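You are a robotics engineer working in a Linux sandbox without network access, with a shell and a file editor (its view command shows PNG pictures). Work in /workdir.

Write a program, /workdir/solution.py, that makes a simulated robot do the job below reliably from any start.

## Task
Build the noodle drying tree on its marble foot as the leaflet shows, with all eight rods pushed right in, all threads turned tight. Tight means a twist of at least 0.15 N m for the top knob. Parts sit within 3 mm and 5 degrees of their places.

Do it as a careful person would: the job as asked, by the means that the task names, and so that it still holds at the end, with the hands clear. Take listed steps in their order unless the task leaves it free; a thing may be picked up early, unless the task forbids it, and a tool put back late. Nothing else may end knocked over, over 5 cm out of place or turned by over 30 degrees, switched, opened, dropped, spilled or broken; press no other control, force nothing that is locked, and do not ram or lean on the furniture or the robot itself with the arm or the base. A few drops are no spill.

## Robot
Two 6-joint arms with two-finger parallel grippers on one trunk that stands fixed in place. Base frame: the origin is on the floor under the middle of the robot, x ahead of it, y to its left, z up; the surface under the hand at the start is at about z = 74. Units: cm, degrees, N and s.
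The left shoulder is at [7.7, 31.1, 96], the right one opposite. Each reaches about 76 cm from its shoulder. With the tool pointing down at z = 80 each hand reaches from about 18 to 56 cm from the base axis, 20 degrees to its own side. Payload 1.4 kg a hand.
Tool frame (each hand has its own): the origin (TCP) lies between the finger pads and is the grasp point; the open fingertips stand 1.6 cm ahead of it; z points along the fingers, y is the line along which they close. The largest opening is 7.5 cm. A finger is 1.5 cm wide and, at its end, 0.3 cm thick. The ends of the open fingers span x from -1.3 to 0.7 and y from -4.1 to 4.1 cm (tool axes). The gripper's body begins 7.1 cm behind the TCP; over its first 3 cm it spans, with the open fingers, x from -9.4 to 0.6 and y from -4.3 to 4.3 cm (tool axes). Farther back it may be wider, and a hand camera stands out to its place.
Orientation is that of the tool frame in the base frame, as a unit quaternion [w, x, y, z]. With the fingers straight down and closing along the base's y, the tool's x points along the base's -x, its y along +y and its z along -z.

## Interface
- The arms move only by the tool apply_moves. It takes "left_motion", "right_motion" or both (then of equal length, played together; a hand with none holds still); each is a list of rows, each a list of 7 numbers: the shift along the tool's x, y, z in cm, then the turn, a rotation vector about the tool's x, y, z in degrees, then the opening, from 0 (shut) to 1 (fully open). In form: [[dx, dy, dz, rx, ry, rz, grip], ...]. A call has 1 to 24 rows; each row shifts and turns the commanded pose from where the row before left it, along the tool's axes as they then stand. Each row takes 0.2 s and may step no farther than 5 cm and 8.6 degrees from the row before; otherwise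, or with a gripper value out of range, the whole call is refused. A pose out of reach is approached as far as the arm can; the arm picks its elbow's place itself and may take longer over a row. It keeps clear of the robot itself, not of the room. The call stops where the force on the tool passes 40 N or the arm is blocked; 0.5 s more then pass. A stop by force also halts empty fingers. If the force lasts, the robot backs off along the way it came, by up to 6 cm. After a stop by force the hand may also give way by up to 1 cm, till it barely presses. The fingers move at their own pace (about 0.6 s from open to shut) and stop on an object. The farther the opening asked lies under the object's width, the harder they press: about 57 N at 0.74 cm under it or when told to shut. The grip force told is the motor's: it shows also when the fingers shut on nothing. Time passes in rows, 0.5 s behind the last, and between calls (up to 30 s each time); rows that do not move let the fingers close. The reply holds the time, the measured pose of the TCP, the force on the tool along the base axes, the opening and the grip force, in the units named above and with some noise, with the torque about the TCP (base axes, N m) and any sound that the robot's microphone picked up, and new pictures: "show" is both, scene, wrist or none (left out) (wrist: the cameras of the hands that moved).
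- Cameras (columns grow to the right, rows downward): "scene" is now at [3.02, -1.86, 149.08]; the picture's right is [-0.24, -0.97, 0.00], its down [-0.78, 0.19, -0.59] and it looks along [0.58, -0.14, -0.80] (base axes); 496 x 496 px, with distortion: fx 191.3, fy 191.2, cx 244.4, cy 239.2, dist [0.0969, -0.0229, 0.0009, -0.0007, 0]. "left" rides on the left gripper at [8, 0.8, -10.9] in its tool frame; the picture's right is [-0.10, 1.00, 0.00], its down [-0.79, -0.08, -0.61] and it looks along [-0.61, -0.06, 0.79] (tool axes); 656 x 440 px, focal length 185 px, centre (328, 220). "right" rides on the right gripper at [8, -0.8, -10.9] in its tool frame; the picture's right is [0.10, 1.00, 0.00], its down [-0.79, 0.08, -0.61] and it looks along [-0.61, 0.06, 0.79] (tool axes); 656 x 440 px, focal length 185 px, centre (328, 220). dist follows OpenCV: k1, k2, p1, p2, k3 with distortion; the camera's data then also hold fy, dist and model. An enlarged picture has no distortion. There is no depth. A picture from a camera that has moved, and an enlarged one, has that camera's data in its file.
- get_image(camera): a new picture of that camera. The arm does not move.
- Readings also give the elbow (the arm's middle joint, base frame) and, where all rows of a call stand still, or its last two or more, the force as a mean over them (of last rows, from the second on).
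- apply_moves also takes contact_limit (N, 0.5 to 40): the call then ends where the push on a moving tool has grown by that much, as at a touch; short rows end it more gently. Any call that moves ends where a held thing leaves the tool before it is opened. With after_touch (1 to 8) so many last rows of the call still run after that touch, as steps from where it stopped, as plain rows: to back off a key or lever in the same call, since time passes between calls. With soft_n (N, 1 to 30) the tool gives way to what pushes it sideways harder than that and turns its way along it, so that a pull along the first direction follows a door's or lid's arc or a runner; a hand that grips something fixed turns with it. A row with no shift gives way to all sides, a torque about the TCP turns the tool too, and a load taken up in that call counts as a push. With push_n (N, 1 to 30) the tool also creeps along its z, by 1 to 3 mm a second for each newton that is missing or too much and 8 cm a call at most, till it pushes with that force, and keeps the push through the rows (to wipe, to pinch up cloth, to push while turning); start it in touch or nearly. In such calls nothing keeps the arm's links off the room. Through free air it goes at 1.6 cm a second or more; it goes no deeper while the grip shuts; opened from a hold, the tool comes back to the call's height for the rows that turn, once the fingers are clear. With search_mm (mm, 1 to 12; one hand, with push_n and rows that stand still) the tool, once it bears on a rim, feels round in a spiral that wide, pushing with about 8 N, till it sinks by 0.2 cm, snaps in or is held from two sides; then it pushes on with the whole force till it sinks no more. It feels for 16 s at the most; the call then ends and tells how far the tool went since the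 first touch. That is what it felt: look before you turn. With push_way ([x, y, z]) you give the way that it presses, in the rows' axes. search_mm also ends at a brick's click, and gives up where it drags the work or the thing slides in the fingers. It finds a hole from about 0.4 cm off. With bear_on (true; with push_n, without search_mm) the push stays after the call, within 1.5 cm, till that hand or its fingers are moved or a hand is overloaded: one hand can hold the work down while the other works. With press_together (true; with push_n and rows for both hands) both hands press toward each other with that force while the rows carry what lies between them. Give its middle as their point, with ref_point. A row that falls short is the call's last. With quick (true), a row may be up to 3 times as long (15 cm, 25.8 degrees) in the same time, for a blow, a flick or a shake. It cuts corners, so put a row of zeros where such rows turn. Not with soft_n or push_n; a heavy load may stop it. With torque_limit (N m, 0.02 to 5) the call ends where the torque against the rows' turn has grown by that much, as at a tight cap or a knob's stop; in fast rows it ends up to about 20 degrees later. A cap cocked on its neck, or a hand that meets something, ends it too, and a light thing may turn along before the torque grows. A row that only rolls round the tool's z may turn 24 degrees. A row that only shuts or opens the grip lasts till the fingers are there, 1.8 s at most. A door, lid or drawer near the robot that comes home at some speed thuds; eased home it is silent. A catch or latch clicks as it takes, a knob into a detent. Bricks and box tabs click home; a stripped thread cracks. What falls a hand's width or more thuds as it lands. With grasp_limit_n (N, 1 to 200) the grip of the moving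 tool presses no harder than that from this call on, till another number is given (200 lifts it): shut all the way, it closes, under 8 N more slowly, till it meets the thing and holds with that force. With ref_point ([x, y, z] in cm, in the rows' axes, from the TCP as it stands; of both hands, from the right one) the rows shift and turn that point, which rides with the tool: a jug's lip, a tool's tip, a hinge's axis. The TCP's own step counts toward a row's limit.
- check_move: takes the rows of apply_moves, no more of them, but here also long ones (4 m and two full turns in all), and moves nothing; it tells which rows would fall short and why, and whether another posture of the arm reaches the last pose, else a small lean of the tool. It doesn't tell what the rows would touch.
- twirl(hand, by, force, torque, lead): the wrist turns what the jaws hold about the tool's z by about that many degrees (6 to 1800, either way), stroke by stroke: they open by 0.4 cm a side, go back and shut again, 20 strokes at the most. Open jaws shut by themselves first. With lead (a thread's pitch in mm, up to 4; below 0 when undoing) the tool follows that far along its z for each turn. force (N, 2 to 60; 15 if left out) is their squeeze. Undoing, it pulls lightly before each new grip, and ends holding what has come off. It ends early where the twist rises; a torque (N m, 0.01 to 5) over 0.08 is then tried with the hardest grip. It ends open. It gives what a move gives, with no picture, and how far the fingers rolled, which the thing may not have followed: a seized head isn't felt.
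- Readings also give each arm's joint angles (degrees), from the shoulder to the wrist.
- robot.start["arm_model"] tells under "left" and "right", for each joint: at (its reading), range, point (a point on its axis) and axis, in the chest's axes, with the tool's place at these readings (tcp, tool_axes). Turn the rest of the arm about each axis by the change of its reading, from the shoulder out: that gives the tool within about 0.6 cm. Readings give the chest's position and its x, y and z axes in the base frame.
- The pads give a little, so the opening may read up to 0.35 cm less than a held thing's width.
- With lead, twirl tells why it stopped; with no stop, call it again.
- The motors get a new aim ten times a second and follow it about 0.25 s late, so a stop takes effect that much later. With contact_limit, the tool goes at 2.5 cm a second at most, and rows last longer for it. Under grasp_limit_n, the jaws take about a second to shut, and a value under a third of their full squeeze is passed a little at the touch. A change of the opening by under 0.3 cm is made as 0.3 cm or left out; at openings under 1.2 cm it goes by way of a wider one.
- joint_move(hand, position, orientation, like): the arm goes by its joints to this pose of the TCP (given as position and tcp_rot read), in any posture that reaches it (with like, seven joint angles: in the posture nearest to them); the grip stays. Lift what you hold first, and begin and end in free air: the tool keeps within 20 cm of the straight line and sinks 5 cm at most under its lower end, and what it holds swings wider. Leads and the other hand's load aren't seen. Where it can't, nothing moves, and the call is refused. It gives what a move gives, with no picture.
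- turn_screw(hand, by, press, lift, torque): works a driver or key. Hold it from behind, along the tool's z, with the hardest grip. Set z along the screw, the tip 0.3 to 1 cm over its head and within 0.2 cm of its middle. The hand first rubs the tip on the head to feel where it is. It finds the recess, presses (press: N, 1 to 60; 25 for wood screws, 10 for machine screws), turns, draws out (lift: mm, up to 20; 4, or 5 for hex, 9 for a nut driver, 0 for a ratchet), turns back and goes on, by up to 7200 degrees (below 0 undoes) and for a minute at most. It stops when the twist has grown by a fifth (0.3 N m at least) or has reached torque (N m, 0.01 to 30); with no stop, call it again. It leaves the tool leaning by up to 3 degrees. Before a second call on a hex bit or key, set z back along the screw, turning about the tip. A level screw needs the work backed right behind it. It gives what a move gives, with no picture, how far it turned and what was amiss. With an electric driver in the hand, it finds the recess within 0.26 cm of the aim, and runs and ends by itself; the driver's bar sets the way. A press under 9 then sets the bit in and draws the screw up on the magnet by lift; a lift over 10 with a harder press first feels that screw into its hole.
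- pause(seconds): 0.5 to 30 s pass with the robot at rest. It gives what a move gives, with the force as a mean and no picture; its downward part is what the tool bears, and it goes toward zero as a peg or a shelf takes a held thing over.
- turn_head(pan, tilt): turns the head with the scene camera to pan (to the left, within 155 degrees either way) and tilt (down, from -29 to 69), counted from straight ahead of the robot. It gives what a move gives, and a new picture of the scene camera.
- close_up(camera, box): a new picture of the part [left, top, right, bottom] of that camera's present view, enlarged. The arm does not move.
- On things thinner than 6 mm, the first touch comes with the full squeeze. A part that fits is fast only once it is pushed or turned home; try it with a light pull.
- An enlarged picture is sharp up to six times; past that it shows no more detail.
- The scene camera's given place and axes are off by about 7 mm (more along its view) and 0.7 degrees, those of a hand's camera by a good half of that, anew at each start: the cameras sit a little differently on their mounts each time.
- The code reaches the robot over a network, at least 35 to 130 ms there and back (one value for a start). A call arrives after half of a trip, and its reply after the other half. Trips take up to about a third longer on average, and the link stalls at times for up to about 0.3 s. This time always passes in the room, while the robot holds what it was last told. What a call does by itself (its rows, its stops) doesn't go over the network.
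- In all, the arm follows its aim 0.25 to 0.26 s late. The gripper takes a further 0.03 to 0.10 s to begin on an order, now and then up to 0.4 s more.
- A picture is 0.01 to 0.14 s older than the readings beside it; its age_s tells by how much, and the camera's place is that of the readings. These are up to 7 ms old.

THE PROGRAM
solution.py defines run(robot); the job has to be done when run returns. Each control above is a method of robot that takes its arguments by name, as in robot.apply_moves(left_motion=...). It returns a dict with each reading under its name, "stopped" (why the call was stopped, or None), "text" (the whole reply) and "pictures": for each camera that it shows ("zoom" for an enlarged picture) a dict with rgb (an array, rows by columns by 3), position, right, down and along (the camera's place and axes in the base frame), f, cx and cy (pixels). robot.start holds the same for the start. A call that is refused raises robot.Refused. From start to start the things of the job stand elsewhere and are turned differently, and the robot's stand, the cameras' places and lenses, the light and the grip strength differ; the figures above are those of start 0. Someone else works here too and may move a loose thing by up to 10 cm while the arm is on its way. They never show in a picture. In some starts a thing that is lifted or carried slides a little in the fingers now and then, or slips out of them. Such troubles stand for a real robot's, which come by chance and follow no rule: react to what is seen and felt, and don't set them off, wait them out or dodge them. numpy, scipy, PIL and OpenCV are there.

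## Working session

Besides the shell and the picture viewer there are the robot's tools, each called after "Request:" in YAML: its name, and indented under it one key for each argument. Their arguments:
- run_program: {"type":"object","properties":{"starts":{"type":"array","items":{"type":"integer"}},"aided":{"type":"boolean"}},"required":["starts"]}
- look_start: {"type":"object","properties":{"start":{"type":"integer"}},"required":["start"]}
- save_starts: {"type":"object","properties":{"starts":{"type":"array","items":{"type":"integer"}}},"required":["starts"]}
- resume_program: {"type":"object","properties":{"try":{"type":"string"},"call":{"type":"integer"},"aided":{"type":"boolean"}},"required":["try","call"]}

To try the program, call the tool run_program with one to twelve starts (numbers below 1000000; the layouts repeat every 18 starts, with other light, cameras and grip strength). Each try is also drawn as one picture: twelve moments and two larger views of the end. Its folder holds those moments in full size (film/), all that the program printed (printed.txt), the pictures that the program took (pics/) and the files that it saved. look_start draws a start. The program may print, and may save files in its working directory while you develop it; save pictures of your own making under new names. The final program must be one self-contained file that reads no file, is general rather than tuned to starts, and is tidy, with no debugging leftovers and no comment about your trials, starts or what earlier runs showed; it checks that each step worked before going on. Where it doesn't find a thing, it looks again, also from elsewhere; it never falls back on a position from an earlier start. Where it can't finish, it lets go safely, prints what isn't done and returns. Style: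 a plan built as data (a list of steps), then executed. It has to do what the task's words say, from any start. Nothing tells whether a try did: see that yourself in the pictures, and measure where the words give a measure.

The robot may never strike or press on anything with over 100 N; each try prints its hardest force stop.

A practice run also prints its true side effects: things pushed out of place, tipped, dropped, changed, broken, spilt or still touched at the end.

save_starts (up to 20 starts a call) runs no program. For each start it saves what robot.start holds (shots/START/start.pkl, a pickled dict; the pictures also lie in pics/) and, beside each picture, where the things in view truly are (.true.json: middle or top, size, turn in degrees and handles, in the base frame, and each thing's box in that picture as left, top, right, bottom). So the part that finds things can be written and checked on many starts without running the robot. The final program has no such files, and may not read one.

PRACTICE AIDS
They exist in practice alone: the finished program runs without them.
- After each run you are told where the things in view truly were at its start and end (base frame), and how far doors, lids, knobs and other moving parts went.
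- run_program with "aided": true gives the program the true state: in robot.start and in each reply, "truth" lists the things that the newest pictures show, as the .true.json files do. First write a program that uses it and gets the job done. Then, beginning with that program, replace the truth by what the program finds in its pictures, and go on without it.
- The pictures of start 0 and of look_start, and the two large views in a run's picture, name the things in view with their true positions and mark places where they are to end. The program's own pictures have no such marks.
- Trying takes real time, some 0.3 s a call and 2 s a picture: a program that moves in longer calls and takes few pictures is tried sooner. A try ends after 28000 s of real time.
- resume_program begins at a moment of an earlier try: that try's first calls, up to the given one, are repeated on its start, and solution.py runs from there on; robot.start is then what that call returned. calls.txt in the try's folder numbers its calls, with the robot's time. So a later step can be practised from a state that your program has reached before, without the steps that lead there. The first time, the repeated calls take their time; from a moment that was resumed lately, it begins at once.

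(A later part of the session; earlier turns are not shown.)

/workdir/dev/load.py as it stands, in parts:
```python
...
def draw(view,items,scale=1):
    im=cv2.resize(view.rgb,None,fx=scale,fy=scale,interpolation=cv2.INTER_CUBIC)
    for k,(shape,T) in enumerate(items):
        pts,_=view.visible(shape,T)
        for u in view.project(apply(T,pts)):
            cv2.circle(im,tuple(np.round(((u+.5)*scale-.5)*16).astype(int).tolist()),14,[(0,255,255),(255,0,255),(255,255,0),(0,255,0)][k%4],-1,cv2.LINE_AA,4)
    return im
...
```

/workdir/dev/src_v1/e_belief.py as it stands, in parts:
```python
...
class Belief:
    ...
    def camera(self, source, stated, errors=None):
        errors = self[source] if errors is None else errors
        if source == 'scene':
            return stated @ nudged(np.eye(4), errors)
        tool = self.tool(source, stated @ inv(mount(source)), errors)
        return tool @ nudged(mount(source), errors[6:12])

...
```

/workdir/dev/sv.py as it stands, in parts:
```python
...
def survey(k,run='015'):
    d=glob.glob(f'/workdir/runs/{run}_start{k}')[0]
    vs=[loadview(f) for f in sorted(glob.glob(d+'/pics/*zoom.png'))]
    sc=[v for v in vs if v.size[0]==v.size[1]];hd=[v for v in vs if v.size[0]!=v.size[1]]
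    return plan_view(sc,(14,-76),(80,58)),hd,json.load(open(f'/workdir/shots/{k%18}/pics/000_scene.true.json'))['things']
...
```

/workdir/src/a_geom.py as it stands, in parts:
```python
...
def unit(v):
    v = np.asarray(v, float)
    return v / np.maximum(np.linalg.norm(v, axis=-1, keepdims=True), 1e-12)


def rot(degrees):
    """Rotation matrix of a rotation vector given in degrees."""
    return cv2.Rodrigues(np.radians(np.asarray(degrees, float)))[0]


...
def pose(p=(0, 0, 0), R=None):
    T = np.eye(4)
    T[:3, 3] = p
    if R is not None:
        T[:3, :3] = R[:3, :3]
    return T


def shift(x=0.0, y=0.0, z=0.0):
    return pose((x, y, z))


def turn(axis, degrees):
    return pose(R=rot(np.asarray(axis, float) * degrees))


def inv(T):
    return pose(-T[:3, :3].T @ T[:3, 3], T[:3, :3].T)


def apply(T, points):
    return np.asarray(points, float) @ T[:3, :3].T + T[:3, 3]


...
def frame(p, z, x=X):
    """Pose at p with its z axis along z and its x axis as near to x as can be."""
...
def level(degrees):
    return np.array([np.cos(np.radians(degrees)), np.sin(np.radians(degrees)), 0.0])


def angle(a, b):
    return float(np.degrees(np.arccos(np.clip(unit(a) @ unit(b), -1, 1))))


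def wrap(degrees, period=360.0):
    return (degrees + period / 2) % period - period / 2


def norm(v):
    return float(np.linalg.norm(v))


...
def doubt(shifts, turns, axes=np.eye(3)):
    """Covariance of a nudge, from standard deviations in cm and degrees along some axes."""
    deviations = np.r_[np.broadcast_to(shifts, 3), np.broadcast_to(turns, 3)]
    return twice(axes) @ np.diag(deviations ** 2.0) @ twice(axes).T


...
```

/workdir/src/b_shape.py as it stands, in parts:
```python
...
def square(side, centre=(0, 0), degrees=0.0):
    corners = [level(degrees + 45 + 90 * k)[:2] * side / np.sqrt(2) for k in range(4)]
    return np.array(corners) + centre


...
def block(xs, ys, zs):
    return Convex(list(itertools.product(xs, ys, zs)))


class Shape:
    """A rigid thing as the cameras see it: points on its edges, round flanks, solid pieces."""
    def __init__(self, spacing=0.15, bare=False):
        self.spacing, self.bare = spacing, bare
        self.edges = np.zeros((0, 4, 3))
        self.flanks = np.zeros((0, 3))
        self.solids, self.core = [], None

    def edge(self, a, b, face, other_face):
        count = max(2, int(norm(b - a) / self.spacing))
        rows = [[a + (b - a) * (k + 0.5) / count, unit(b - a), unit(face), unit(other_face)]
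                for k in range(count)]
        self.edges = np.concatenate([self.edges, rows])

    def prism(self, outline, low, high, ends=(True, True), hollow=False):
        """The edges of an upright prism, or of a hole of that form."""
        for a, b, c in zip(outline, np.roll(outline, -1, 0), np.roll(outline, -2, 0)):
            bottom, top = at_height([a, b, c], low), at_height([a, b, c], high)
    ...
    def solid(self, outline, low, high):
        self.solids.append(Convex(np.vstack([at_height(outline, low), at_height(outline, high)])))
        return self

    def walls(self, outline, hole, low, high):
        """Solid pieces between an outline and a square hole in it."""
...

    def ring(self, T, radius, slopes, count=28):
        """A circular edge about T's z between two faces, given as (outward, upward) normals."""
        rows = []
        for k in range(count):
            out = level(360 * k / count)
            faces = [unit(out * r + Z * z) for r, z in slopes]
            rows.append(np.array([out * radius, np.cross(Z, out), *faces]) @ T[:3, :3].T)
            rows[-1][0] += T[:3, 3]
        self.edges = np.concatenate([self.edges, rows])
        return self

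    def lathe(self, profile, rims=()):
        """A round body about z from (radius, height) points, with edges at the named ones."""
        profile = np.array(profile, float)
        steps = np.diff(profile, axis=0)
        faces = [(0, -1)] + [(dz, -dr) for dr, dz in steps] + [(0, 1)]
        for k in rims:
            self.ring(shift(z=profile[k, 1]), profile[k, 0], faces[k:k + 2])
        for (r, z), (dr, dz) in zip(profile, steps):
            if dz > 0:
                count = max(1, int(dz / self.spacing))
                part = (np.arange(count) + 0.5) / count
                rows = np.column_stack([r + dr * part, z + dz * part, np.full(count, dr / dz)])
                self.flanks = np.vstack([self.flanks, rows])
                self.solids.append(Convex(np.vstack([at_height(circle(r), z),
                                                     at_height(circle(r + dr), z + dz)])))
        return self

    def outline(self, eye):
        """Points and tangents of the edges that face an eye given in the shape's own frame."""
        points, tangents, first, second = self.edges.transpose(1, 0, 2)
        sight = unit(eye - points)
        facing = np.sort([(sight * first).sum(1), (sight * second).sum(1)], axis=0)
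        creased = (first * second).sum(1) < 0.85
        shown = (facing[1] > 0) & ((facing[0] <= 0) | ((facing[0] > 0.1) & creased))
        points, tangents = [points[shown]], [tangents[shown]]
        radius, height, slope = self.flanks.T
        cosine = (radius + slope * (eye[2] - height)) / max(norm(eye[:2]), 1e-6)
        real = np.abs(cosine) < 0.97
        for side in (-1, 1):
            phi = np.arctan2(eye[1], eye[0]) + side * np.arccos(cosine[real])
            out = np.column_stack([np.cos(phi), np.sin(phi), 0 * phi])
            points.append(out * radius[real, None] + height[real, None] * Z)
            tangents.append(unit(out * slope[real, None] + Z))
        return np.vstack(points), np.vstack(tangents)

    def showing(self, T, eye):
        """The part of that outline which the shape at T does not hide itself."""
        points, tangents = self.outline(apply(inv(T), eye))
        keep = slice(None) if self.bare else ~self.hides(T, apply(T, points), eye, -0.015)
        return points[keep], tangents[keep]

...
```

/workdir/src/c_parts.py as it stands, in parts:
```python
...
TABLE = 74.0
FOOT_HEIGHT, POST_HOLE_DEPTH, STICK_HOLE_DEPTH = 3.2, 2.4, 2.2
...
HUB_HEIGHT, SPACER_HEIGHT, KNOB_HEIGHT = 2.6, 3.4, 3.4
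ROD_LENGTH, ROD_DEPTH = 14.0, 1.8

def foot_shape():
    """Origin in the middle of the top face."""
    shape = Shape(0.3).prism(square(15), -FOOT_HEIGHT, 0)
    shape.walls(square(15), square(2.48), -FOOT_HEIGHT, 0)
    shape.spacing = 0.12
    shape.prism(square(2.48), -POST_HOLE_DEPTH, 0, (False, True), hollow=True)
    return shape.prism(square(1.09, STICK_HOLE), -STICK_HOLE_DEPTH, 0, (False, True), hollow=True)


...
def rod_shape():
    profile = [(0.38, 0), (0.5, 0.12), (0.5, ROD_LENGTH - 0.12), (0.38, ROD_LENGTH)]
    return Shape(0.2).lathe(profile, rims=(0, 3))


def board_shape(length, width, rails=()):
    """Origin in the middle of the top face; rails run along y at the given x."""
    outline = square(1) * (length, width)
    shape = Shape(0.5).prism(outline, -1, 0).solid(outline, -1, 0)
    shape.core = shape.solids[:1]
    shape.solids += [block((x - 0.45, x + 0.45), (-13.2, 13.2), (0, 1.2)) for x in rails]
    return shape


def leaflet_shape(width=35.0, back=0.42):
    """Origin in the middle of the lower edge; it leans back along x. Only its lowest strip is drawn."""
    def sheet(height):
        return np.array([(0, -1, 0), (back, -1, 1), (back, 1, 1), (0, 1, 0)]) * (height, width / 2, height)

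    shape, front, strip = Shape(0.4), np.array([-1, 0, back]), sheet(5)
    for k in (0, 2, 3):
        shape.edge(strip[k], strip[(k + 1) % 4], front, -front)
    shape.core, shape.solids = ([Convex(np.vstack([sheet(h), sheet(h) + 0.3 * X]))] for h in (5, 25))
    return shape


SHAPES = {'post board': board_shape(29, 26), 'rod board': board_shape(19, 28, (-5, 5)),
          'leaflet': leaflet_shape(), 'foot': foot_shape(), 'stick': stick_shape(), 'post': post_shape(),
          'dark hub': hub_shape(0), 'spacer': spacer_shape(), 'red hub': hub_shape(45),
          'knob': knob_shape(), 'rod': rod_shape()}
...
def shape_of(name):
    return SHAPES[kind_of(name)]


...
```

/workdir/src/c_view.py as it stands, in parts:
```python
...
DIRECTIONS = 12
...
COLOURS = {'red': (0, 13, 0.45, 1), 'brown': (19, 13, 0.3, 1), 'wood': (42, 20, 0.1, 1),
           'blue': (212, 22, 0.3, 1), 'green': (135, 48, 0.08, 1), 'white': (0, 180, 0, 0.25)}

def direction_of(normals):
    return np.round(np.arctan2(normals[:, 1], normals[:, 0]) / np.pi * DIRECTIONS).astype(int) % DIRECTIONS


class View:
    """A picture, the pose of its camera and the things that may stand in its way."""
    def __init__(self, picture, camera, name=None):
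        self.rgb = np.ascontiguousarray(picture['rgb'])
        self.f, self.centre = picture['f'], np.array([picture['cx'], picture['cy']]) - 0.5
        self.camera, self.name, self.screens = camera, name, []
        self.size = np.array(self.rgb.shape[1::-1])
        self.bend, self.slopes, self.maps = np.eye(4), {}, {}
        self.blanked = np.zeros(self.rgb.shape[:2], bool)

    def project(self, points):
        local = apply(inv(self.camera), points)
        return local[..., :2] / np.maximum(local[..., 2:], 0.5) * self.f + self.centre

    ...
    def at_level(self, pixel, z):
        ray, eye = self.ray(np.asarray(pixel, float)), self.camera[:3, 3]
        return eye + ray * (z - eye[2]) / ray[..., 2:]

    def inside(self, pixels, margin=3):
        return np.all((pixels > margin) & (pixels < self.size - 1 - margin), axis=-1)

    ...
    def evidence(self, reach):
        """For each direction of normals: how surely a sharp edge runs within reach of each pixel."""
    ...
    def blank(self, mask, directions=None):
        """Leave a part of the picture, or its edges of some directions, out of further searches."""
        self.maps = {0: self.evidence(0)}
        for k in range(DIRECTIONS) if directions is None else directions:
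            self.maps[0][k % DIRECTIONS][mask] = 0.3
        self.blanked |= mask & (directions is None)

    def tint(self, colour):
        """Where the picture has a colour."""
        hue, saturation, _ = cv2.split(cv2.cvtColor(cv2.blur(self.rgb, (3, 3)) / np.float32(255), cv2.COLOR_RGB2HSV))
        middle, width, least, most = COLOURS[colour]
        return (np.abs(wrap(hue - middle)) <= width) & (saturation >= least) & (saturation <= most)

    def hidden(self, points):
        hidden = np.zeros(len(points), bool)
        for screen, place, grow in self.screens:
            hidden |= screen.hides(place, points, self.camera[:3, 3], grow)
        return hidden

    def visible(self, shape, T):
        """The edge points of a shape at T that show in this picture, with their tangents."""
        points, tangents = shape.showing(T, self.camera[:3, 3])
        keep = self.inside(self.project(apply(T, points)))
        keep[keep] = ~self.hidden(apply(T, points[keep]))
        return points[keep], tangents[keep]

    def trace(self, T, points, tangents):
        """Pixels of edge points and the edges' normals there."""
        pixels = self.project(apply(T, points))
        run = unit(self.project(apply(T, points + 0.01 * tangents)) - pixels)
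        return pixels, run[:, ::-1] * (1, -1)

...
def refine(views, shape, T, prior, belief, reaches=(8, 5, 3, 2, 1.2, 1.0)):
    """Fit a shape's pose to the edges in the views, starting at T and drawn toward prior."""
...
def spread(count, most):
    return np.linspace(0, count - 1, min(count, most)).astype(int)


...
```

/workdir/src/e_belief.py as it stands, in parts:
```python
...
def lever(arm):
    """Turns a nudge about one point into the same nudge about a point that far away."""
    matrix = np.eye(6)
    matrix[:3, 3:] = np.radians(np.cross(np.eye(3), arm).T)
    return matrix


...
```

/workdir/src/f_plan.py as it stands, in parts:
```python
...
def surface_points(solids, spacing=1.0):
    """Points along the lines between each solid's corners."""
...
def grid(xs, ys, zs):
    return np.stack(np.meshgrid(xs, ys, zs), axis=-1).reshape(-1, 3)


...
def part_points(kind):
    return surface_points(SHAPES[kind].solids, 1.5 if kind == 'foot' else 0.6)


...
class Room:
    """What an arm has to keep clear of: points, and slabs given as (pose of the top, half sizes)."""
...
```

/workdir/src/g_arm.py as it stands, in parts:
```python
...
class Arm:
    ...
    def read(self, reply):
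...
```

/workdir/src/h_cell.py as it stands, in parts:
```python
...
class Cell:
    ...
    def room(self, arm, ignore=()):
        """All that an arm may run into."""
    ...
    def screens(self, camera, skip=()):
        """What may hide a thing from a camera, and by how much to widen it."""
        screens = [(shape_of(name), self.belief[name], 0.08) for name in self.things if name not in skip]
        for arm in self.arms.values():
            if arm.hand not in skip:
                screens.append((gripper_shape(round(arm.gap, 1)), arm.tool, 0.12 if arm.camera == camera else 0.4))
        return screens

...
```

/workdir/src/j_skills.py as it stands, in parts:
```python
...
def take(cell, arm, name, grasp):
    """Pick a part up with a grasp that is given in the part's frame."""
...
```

View /tmp/a.png

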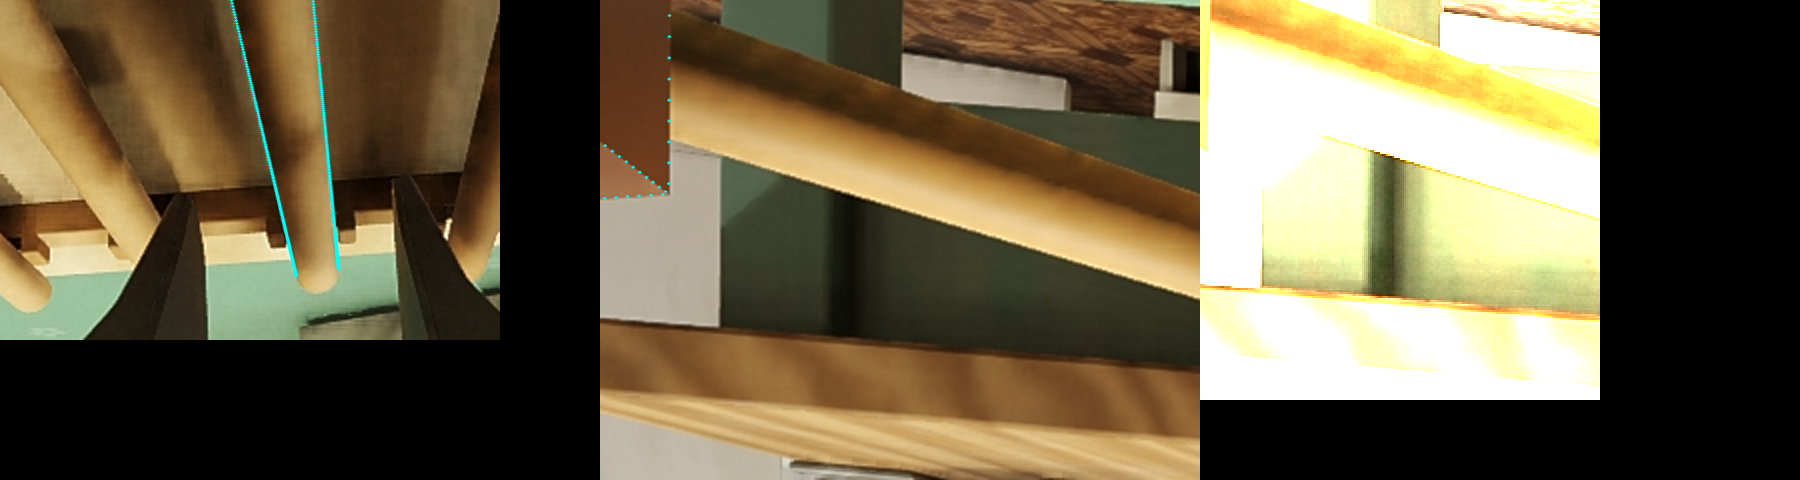

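```bash
cd /workdir; cp -r src dev/src_v2; python3 - <<'E'
import re
def sub(f,a,b,n=1):
    s=open(f).read(); assert a in s,(f,a); open(f,'w').write(s.replace(a,b) if n==0 else s.replace(a,b,n))
f='src/b_shape.py'
sub(f,"""        self.edges = np.zeros((0, 4, 3))
        self.flanks = np.zeros((0, 3))
        self.solids, self.core = [], None
""","""        self.edges, self.creased = np.zeros((0, 4, 3)), np.zeros(0, bool)
        self.flanks = np.zeros((0, 3))
        self.solids, self.core, self.slabs = [], None, []

    def add(self, rows, sharp=True):
        \"\"\"Take in edge points as rows of point, tangent and the normals of the two faces.\"\"\"
        self.edges = np.concatenate([self.edges, rows])
        self.creased = np.r_[self.creased, [sharp and row[2] @ row[3] < 0.85 for row in rows]]
        return self
""")
sub(f,"""        rows = [[a + (b - a) * (k + 0.5) / count, unit(b - a), unit(face), unit(other_face)]
                for k in range(count)]
        self.edges = np.concatenate([self.edges, rows])
""","""        self.add([[a + (b - a) * (k + 0.5) / count, unit(b - a), unit(face), unit(other_face)]
                  for k in range(count)])
""")
sub(f,"def ring(self, T, radius, slopes, count=28):","def ring(self, T, radius, slopes, sharp=True):")
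sub(f,"""        rows = []
        for k in range(count):
            out = level(360 * k / count)""","""        rows, count = [], max(28, int(6 * radius / self.spacing))
        for k in range(count):
            out = level(360 * k / count)""")
sub(f,"""        self.edges = np.concatenate([self.edges, rows])
        return self

    def lathe(self, profile, rims=()):
        \"\"\"A round body about z from (radius, height) points, with edges at the named ones.\"\"\"""","""        return self.add(rows, sharp)

    def lathe(self, profile, rims=()):
        \"\"\"A round body about z from (radius, height) points, with sharp edges at the named ones.\"\"\"""")
sub(f,"""        for k in rims:
            self.ring(shift(z=profile[k, 1]), profile[k, 0], faces[k:k + 2])
""","""        for k, (r, z) in enumerate(profile):
            self.ring(shift(z=z), r, faces[k:k + 2], k in rims)
""")
sub(f,"""        creased = (first * second).sum(1) < 0.85
""","")
sub(f,"(facing[0] > 0.1) & creased","(facing[0] > 0.1) & self.creased")
sub(f,"""    def outline(self, eye):""","""    def slab(self, x, y, halves, top):
        \"\"\"Note a flat top on which things may lie.\"\"\"
        self.slabs.append((shift(x, y, top), halves))
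        return self

    def outline(self, eye):""")
f='src/c_parts.py'
sub(f,"ROD_LENGTH, ROD_DEPTH = 14.0, 1.8","ROD_LENGTH, HUB_RADIUS = 14.0, 3.0\nRACK = [frame((-ROD_LENGTH / 2, 3.4 * (k - 3.5), 1.3), X, Z) for k in range(8)]")
sub(f,"shape.walls(square(15), square(2.48), -FOOT_HEIGHT, 0)","shape.walls(square(15), square(2.48), -FOOT_HEIGHT, 0).slab(0, 0, (7.5, 7.5), 0)")
sub(f,"[(0.38, 0), (0.5, 0.12), (0.5, ROD_LENGTH - 0.12), (0.38, ROD_LENGTH)]","[(0.37, 0), (0.5, 0.15), (0.5, ROD_LENGTH - 0.15), (0.37, ROD_LENGTH)]")
s=open(f).read()
a=s.index('def board_shape');b=s.index('def leaflet_shape')
s=s[:a]+'''def board_shape(length, width, bars):
    """Origin in the middle of the top face; bars run along y, given as (x, y, length, height)."""
    outline = square(1) * (length, width)
    shape = Shape(0.5).prism(outline, -1, 0).solid(outline, -1, 0).slab(0, 0, (length / 2, width / 2), 0)
    shape.core = shape.solids[:1]
    for x, y, span, height in bars:
        shape.solid(square(1) * (0.85, span) + (x, y), 0, height).slab(x, y, (0.42, span / 2), min(height, 0.8))
    return shape


'''+s[b:]
s=s.replace("width=35.0","width=42.0").replace("(5, 25))","(5, 27))")
s=s.replace("""SHAPES = {'post board': board_shape(29, 26), 'rod board': board_shape(19, 28, (-5, 5)),
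""","""SHAPES = {'post board': board_shape(29, 26, [(-6.1, 4.5, 3, 0.8), (2.9, 4.5, 3, 0.8), (6.7, 10, 4, 0.4)]),
          'rod board': board_shape(19, 28, [(x, 0, 26.4, 1.25) for x in (-5, 5)]),
""")
open(f,'w').write(s)
f='src/f_plan.py'
sub(f,"""    return surface_points(SHAPES[kind].solids, 1.5 if kind == 'foot' else 0.6)
""","""    if kind == 'leaflet':
        a, b, _, d = SHAPES[kind].solids[0].points[:4]
        return a + grid(np.linspace(0, 1, 22), np.linspace(0, 1, 30), [0])[:, :2] @ [b - a, d - a]
    return surface_points(SHAPES[kind].solids[1 if 'board' in kind else 0:], 1.5 if kind == 'foot' else 0.6)
""")
E
cat > src/c_wfind.py <<'E'
# ---------------------------------------------------------------- finding things in a picture

SCALE = 12.0    # pixels to the cm in a view from above
# For each kind: its colour, and how it may lie as (tilt, spins about its own axis, span of headings).
SLIGHT_SPINS = tuple(range(0, 90, 6))
HUB_LIES = [(0, (0,), 90), (16, SLIGHT_SPINS, 360), (90, (0, 45), 180)]
LOOKS = {'post board': ('wood', [(0, (0,), 180)]), 'rod board': ('wood', [(0, (0,), 180)]),
         'leaflet': ('pale', [(0, (0,), 360)]), 'foot': ('pale', [(0, (0,), 360)]),
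         'stick': ('blue', [(90, (0,), 360)]), 'post': ('wood', [(90, (0,), 360)]),
         'dark hub': ('brown', HUB_LIES), 'red hub': ('red', HUB_LIES),
         'spacer': ('wood', [(0, (0,), 90), (25, SLIGHT_SPINS[::2], 360), (90, (0,), 180), (70, (0,), 360)]),
         'knob': ('brown', [(0, (0,), 1), (25, (0,), 360), (78, (0,), 360), (100, (0,), 360), (180, (0,), 1)]),
         'rod': ('wood', [(90, (0,), 180)])}
STANDING = ('foot', 'post board', 'rod board', 'leaflet')


def view_from_above(views, low, high):
    """Pictures from one viewpoint, joined into one that looks straight down on a part of the table."""
    eye = views[0].camera[:3, 3]
    size = np.round((np.asarray(high) - low) * SCALE).astype(int)[::-1]
    picture = {'rgb': np.zeros((size[1], size[0], 3), np.uint8), 'f': SCALE * (eye[2] - TABLE),
               'cx': (high[1] - eye[1]) * SCALE, 'cy': (high[0] - eye[0]) * SCALE}
    plan = View(picture, frame(eye, -Z, -Y), views[0].name)
    plan.bend, plan.blanked[:] = inv(views[0].camera) @ plan.camera, True
    for view in views:
        lenses = [np.array([[v.f, 0, v.centre[0]], [0, v.f, v.centre[1]], [0, 0, 1]]) for v in (view, plan)]
        warp = lenses[1] @ plan.bend[:3, :3].T @ np.linalg.inv(lenses[0])
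        seen = cv2.warpPerspective(np.ones(view.rgb.shape[:2], np.uint8), warp, size, flags=cv2.INTER_NEAREST)
        seen = cv2.erode(seen, np.ones((9, 9))) > 0
        smooth = cv2.GaussianBlur(view.rgb, (0, 0), max(0.1, 0.4 * (view.f / plan.f - 1)))
        plan.rgb[seen], plan.blanked[seen] = cv2.warpPerspective(smooth, warp, size, flags=cv2.INTER_CUBIC)[seen], False
    return plan


def filled(view, polygons, grow=0):
    """A mask of the convex hulls of some groups of pixels."""
    mask = np.zeros(view.rgb.shape[:2], np.uint8)
    for pixels in polygons:
        cv2.fillConvexPoly(mask, cv2.convexHull(np.clip(np.round(pixels), -1e4, 1e4).astype(np.int32)), 1)
    return cv2.dilate(mask, np.ones((2 * grow + 1,) * 2)) > 0


def table_top(view):
    """The mask of the green table with all that lies on it."""
    green = cv2.morphologyEx(view.tint('green').astype(np.uint8), cv2.MORPH_OPEN, np.ones((25, 25)))
    return filled(view, [np.argwhere(green[::4, ::4])[:, ::-1] * 4] if green.any() else [])


def cross_out(view, name, T):
    """Blank what a known thing accounts for; of a board, only the edges of its rim and bars."""
    polygons = [view.project(apply(T, solid.points)) for solid in shape_of(name).solids]
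    if 'board' not in name:
        return view.blank(filled(view, polygons, 2))
    rim = [polygons[0][[k, (k + 1) % 4, k + 4, (k + 1) % 4 + 4]] for k in range(4)]
    for along, strips in ((rim[0], rim[0::2]), (rim[1], rim[1::2] + polygons[1:])):
        k = direction_of(np.array([along[1] - along[0]]))[0] + DIRECTIONS // 2
        view.blank(filled(view, strips, 3), (k - 1, k, k + 1))


def candidates(view, kind, lie, colour, allowed, count):
    """Rough poses at which a thing, lying in one way, best matches edges and colour from above."""
    shape, (tilt, spins, span) = SHAPES[kind], lie
    corners = shape.corners() - shape.middle
    radius = min(np.linalg.norm(corners, axis=1).max(), 20)
    reach = 3 if radius < 6 else 4 if radius < 9 else 6
    step, stride = np.degrees(1.4 * reach / SCALE / radius), 2 * reach // 3
    if len(spins) > 2:
        turns = [rot(level(way) * tilt) @ rot(Z * spin) for way in range(0, span, 45) for spin in spins]
    else:
        turns = [rot(Z * way) @ rot(Y * tilt) @ rot(Z * spin) for way in np.arange(0, span, step) for spin in spins]
    edges, tints = view.evidence(reach).reshape(-1), colour.astype(np.float32)
    near = cv2.blur(tints, (int(SCALE * min(radius, 6)),) * 2) > (0.08 if kind in ('stick', 'rod') else 0.3)
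    spots = np.argwhere((allowed & near)[::stride, ::stride])[:, ::-1] * stride
    tiles = np.unique(spots // (0.25 * view.f), axis=0, return_inverse=True)[1].ravel()
    flat, found = np.array([1, view.size[0]]), []
    for here, R in itertools.product([spots[tiles == tile] for tile in np.unique(tiles)], turns):
        height, centre = TABLE + 0.7 * (kind not in STANDING) - (corners @ R[2]).min(), here.mean(axis=0)
        T = pose(view.at_level(centre, height), R) @ pose(-shape.middle)
        fill = np.round(view.project(apply(T, shape.filling)) - centre).astype(int) @ flat
        share = tints.take((here @ flat)[:, None] + fill, mode='clip').mean(axis=1)
        here, share = here[share > 0.45], share[share > 0.45]
        points, tangents = shape.showing(T, view.camera[:3, 3]) if len(here) else ([], [])
        if len(points):
            some = spread(len(points), 70)
            pixels, normals = view.trace(T, points[some], tangents[some])
            rim = np.round(pixels - centre).astype(int) @ flat + direction_of(normals) * tints.size
            scores = edges.take((here @ flat)[:, None] + rim, mode='clip').mean(axis=1) * share ** 0.5
            place = view.at_level(here[scores.argmax()], height)
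            found.append((scores.max(), pose(place, R) @ pose(-shape.middle)))
    return [T for _, T in sorted(found, key=lambda f: -f[0])[:count]]


def lowered(view, kind, T, room):
    """A pose moved along the line of sight till the thing rests on what is under it."""
    sight = unit(apply(T, SHAPES[kind].middle) - view.camera[:3, 3])
    shifts = np.arange(-4.5, 4, 0.05)[:, None] * sight / -sight[2]
    points = apply(T, part_points(kind))
    sunk = room.height(points[spread(len(points), 150)] + shifts[:, None]) < -0.3
    return pose(shifts[max(0, sunk.argmax() - 6)]) @ T


def lying_doubt(kind, T, across, height, tilt, yaw):
    """The doubt about a thing on the table, given for its middle."""
    carry = lever(-T[:3, :3] @ SHAPES[kind].middle)
    return carry @ doubt((across, across, height), (tilt, tilt, yaw)) @ carry.T


def tilt_doubt(kind):
    return 0.4 if kind in STANDING else 6.0 if len(LOOKS[kind][1]) > 1 else 2.0


def mark_for(view, shape, T, colour):
    """How well edges and colour bear a pose out, from 0 to 1, and how much of the thing shows."""
    points, tangents = view.visible(shape, T)
    inner = apply(T, shape.filling)
    inner = view.project(inner[~view.hidden(inner)])
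    columns, rows = np.round(inner[view.inside(inner)]).astype(int).T
    if len(points) < 12 or len(rows) < 0.4 * len(shape.filling):
        return 0.0, 0
    pixels, normals = view.trace(T, points, tangents)
    edges = view.evidence(0)[(direction_of(normals), *np.round(pixels).astype(int).T[::-1])]
    length = np.hypot(*(view.project(apply(T, points + shape.spacing * tangents)) - pixels).T)
    return float(np.average(edges, weights=length) * colour[rows, columns].mean() ** 0.5), length.sum()


def sighting(view, kind, T):
    """Fit a thing near a rough pose; gives a rank among its like, the mark and the pose."""
    belief = np.linalg.inv(lying_doubt(kind, T, 0.4, 0.6, tilt_doubt(kind), 4))
    fineness = view.f / norm(T[:3, 3] - view.camera[:3, 3]) / SCALE * (2 if kind in STANDING else 1)
    reaches = [reach for reach in (12, 7, 4, 2.5) if reach < 5.5 * fineness] + [1.5, 1]
    T = refine([view], SHAPES[kind], T, T, belief, reaches).pose
    mark, length = mark_for(view, SHAPES[kind], T, view.tint(LOOKS[kind][0]) & ~view.blanked)
    return (mark - 0.35) * length ** 0.5, mark, T


def search(view, kind, allowed, room, sharp=None):
    """The likeliest pose of a kind of thing in a view from above, and its mark.

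    The poses are judged in the sharp view, if there is one.
    """
    tint, lies = LOOKS[kind]
    colour, found = view.tint(tint) & ~view.blanked, [(-np.inf, 0.0, None)]
    for lie in lies:
        for T in candidates(view, kind, lie, colour, allowed, 8 if len(lies) == 1 else 4):
            found.append(sighting(sharp or view, kind, T if kind in STANDING else lowered(view, kind, T, room)))
    return max(found, key=lambda f: f[0])[1:]
E
python3 - <<'E'
def sub(f,a,b,n=1):
    s=open(f).read(); assert a in s,(f,a); open(f,'w').write(s.replace(a,b,n))
f='/workdir/src/c_view.py'
sub(f,"'white': (0, 180, 0, 0.25)","'pale': (0, 180, 0, 0.33)")
sub(f,"""        hue, saturation, _ = cv2.split(cv2.cvtColor(cv2.blur(self.rgb, (3, 3)) / np.float32(255), cv2.COLOR_RGB2HSV))
        middle, width, least, most = COLOURS[colour]
        return (np.abs(wrap(hue - middle)) <= width) & (saturation >= least) & (saturation <= most)
""","""        if colour not in self.tints:
            tones = cv2.cvtColor(cv2.blur(self.rgb, (3, 3)) / np.float32(255), cv2.COLOR_RGB2HSV)
            (hue, saturation, _), (middle, width, least, most) = cv2.split(tones), COLOURS[colour]
            mask = (np.abs(wrap(hue - middle)) <= width) & (saturation >= least) & (saturation <= most)
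            self.tints[colour] = mask & ~(self.tint('green') & (saturation > 0.15)) if colour == 'pale' else mask
        return self.tints[colour]
""")
sub(f,"self.bend, self.slopes, self.maps = np.eye(4), {}, {}","self.bend, self.slopes, self.maps, self.tints = np.eye(4), {}, {}, {}")
E
cat > dev/t24.py <<'E'
exec(open('/workdir/dev/sv.py').read().split("if __name")[0])
import time,sys
plan_view=view_from_above
PLATE=Shape();PLATE.solids.append(block((-7,16.2),(-40,40),(87,90)))
NAMES={'foot':'marble foot','post':'noodle post','stick':'lifting stick','spacer':'hub spacer','knob':'top knob','rod':'drying rod'}
ims=[]
for k in map(int,sys.argv[1:]):
    v,h,truth=survey(k);top=table_top(v);v.screens=[(PLATE,np.eye(4),.2)];items=[];print('start',k);room=Room(None,[])
    def got(name,T):
        items.append((shape_of(name),T));cross_out(v,name,T);room.slabs+=[(T@S,h) for S,h in shape_of(name).slabs]
        if 'board' not in name: v.screens.append((shape_of(name),T,.05))
    for name in ['foot','leaflet','post board','rod board','stick','red hub','dark hub','knob','post','spacer','spacer','rod','knob']:
        t=time.time();m,T=search(v,name,top,room)
        if T is None: print(' ',name,'none',end=';');continue
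        if name=='post board' and T[0,1]<0: T=T@turn(Z,180)
        C=shape_of(name).corners();c=apply(T,(C.min(0)+C.max(0))/2)
        tr=[x for x in truth if x['name']==NAMES.get(name,name)]
        e=min([(norm(c-x['centre']),(c-x['centre']).round(1),x['tilt']) for x in tr],key=lambda z:z[0],default=(0,0,0))
        print(f'  {name} {m:.2f} t{time.time()-t:.1f}',e[1],f'tilt {angle(T[:3,2],Z):.0f}/{e[2]}',end=';')
        got(name,T)
        if name=='rod board':
            for S in RACK+[RACK[2]@shift(y=1.7)]:
                _,m,U=sighting(v,'rod',T@S);print(f' {m:.2f}',end='');got('rod',U)
    print();v.screens=[];ims.append(draw(v,items))
sheet(ims,'/tmp/a.png',1 if len(ims)<3 else 2,1 if len(ims)<3 else .55)
E
python3 dev/t24.py 0 1 4 5 7 8 10 16
```

```text
start 0
  foot 0.95 t3.5 [ 0.4 -0.4  0.7] tilt 0/0;  leaflet 0.91 t3.2 0 tilt 0/0;  post board 0.83 t1.7 [ 0.6 -0.4  0.8] tilt 1/0;  rod board 0.85 t1.5 0 tilt 0/0; 0.52 0.67 0.54 0.45 0.67 0.57 0.48 0.54 0.32  stick 0.83 t0.6 [ 0.8 -0.7  0.4] tilt 90/90;  red hub 0.95 t0.7 [ 0.6 -0.6  0.8] tilt 1/0;  dark hub 0.92 t2.5 [ 0.7 -0.6  0.5] tilt 1/0;  knob 0.82 t2.0 [ 0.9 -0.8  0.6] tilt 85/0;  post 0.68 t2.9 [ 0.6 -0.4  0.9] tilt 89/90;  spacer 0.97 t4.4 [ 0.5 -0.5  1. ] tilt 2/0;  spacer 0.79 t4.0 [34.1 -6.9 -1.6] tilt 100/0;  rod 0.51 t1.4 [22.5 34.2 -1.6] tilt 90/90;  knob 0.50 t1.4 [25.8 99.3 -1. ] tilt 98/0;
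start 1
  foot 0.89 t2.0 [ 0.4 -0.2  0.8] tilt 1/0;  leaflet 0.87 t1.1 0 tilt 0/0;  post board 0.82 t1.9 0 tilt 1/0;  rod board 0.96 t1.7 [ 0.2 -0.3  0.7] tilt 0/0; 0.55 0.76 0.64 0.70 0.77 0.63 0.61 0.69 0.39  stick 0.80 t0.4 [ 0.8 -0.5  0.4] tilt 90/90;  red hub 0.90 t0.9 [ 0.7 -0.4  0.8] tilt 1/0;  dark hub 0.81 t1.9 [ 0.5 -0.3  0.7] tilt 2/0;  knob 0.83 t1.8 [ 1.1 -1.   0.3] tilt 80/78;  post 0.69 t4.0 [ 0.6 -0.2  0.9] tilt 89/90;  spacer 0.82 t6.9 [ 0.5 -0.3  0.7] tilt 4/0;  spacer 0.66 t7.3 [ 25.9 -32.2  -1.6] tilt 103/0;  rod 0.72 t2.3 [ 10.4 -46.7  -2. ] tilt 90/90;  knob 0.44 t1.1 [33.9 28.1  0.2] tilt 79/78;
start 4
  foot 0.97 t2.7 [-0.2 -1.8  0. ] tilt 0/0;  leaflet 0.81 t1.4 0 tilt 0/0;  post board 0.74 t2.2 [-0.2 -1.8  0.1] tilt 0/0;  rod board 0.98 t2.4 0 tilt 0/0; 0.54 0.69 0.73 0.66 0.75 0.80 0.83 0.79 0.30  stick 0.80 t0.5 [-0.1 -1.9 -0.2] tilt 90/90;  red hub 0.93 t1.1 [-0.3 -1.7  0.2] tilt 0/0;  dark hub 0.91 t1.7 [-0.2 -1.8  0.1] tilt 2/0;  knob 0.77 t1.4 [-0.1 -2.2 -0.1] tilt 108/79;  post 0.70 t3.6 [-0.3 -1.7  0.3] tilt 90/90;  spacer 0.94 t6.5 [-0.3 -1.6  0.3] tilt 90/90;  spacer 0.49 t6.4 [42.8  1.2  0.9] tilt 24/90;  rod 0.72 t2.1 [ 14.4 -58.6  -1.9] tilt 90/90;  knob 0.33 t0.7 [-24.1 -14.6   0. ] tilt 83/79;
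start 5
  foot 0.96 t2.9 [ 0.8 -0.1 -1.4] tilt 0/0;  leaflet 0.95 t2.1 0 tilt 0/0;  post board 0.55 t2.0 0 tilt 0/0;  rod board 0.95 t1.8 [ 0.8 -0.3 -1. ] tilt 0/0; 0.57 0.76 0.60 0.58 0.82 0.53 0.59 0.79 0.35  stick 0.85 t0.4 [ 0.6  0.  -1.3] tilt 90/90;  red hub 0.92 t1.3 [ 0.7  0.1 -1.4] tilt 1/0;  dark hub 0.82 t1.4 [ 0.8  0.1 -1.2] tilt 16/16;  knob 0.74 t1.6 [ 0.3  0.6 -0.8] tilt 172/0;  post 0.72 t3.5 [ 0.6  0.1 -1.3] tilt 88/90;  spacer 0.86 t6.5 [ 0.6  0.3 -1.1] tilt 1/0;  spacer 0.67 t7.1 [35.2 -4.9 -1.6] tilt 99/0;  rod 0.77 t2.3 [ 15.7 -81.1  -1.7] tilt 91/90;  knob 0.57 t1.0 [37.5  1.9 -1. ] tilt 102/0;
start 7
  foot 0.87 t2.9 [ 0.3  1.  -1. ] tilt 0/0;  leaflet 0.94 t2.1 0 tilt 0/0;  post board 0.85 t2.0 0 tilt 0/0;  rod board 0.97 t1.9 [ 0.1  1.  -1.1] tilt 0/0; 0.64 0.86 0.78 0.56 0.81 0.81 0.62 0.84 0.36  stick 0.88 t0.6 [ 0.8  0.9 -1.6] tilt 90/90;  red hub 0.89 t0.9 [ 0.3  1.  -0.5] tilt 14/14;  dark hub 0.90 t3.1 [ 0.7  0.9 -1.4] tilt 1/0;  knob 0.84 t2.4 [ 0.8  0.8 -1.5] tilt 0/0;  post 0.72 t3.6 [ 0.6  1.2 -1.1] tilt 90/90;  spacer 0.89 t5.8 [ 0.6  0.9 -1.1] tilt 0/0;  spacer 0.52 t5.4 [48.3 38.5 -0.9] tilt 69/0;  rod 0.55 t2.4 [ 25.  -41.7  -1.9] tilt 90/90;  knob 0.53 t2.3 [33.9 92.6 -1.2] tilt 98/0;
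start 8
  foot 0.98 t2.4 [-0.7 -0.   0.1] tilt 0/0;  leaflet 0.82 t1.1 0 tilt 0/0;  post board 0.72 t1.8 0 tilt 0/0;  rod board 0.97 t1.8 [-0.7  0.2 -0.4] tilt 0/0; 0.69 0.85 0.83 0.58 0.86 0.81 0.76 0.55 0.43  stick 0.88 t0.6 [-0.2 -0.3 -0.1] tilt 90/90;  red hub 0.90 t1.0 [-0.6 -0.   0.6] tilt 14/15;  dark hub 0.85 t2.8 [-0.6 -0.   0.4] tilt 1/0;  knob 0.85 t2.1 [-0.1 -0.3  0.1] tilt 86/0;  post 0.68 t3.5 [-0.4  0.   0.3] tilt 90/90;  spacer 0.86 t5.9 [-0.5 -0.2  0.2] tilt 90/90;  spacer 0.50 t5.0 [39.2  9.9  0.9] tilt 30/90;  rod 0.53 t1.7 [ 12.7 -62.4  -1.9] tilt 90/90;  knob 0.54 t1.3 [28.8  9.4 -1. ] tilt 175/0;
start 10
  foot 0.95 t2.6 [0.2 0.9 0.8] tilt 0/0;  leaflet 0.75 t1.8 0 tilt 0/0;  post board 0.87 t2.7 0 tilt 0/0;  rod board 0.98 t2.4 [0.4 1.1 0.4] tilt 1/0; 0.52 0.80 0.59 0.57 0.80 0.67 0.66 0.77 0.39  stick 0.83 t0.5 [0.5 0.7 0.1] tilt 90/90;  red hub 0.91 t0.9 [0.4 0.7 0.1] tilt 1/0;  dark hub 0.88 t1.8 [0.4 0.7 0.1] tilt 1/0;  knob 0.84 t1.6 [ 0.6  0.4 -0.1] tilt 0/0;  post 0.70 t5.1 [0.4 0.8 0.4] tilt 90/90;  spacer 0.89 t8.3 [0.5 0.7 0.1] tilt 28/26;  spacer 0.75 t8.0 [ 39.3 -30.5  -1.1] tilt 100/26;  rod 0.65 t3.0 [ 16.9 -43.7  -1.8] tilt 90/90;  knob 0.22 t1.0 [-18.7  95.6  -0.5] tilt 26/0;
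start 16
  foot 0.90 t3.4 [ 1.2 -0.2  0.3] tilt 0/0;  leaflet 0.96 t2.5 0 tilt 0/0;  post board 0.81 t1.8 0 tilt 1/0;  rod board 0.95 t1.8 [ 1.5 -0.3  0.3] tilt 0/0; 0.56 0.78 0.64 0.60 0.71 0.72 0.60 0.60 0.37  stick 0.90 t0.7 [ 1.4 -0.4 -0.3] tilt 90/90;  red hub 0.91 t1.1 [ 1.2 -0.3 -0.3] tilt 0/0;  dark hub 0.88 t4.0 [ 1.4 -0.4 -0.2] tilt 2/0;  knob 0.90 t2.7 [ 1.4 -0.4 -0.4] tilt 1/0;  post 0.70 t2.4 [ 1.3 -0.4  0.1] tilt 90/90;  spacer 0.51 t4.9 [ 37.8 -14.1   0.7] tilt 19/90;  spacer 0.52 t4.8 [56.2 29.6 -0.2] tilt 100/90;  rod 0.49 t1.7 [ 0.7 33.6 -2. ] tilt 90/90;  knob 0.57 t2.4 [-1.2 91.7 -1. ] tilt 75/0;
```

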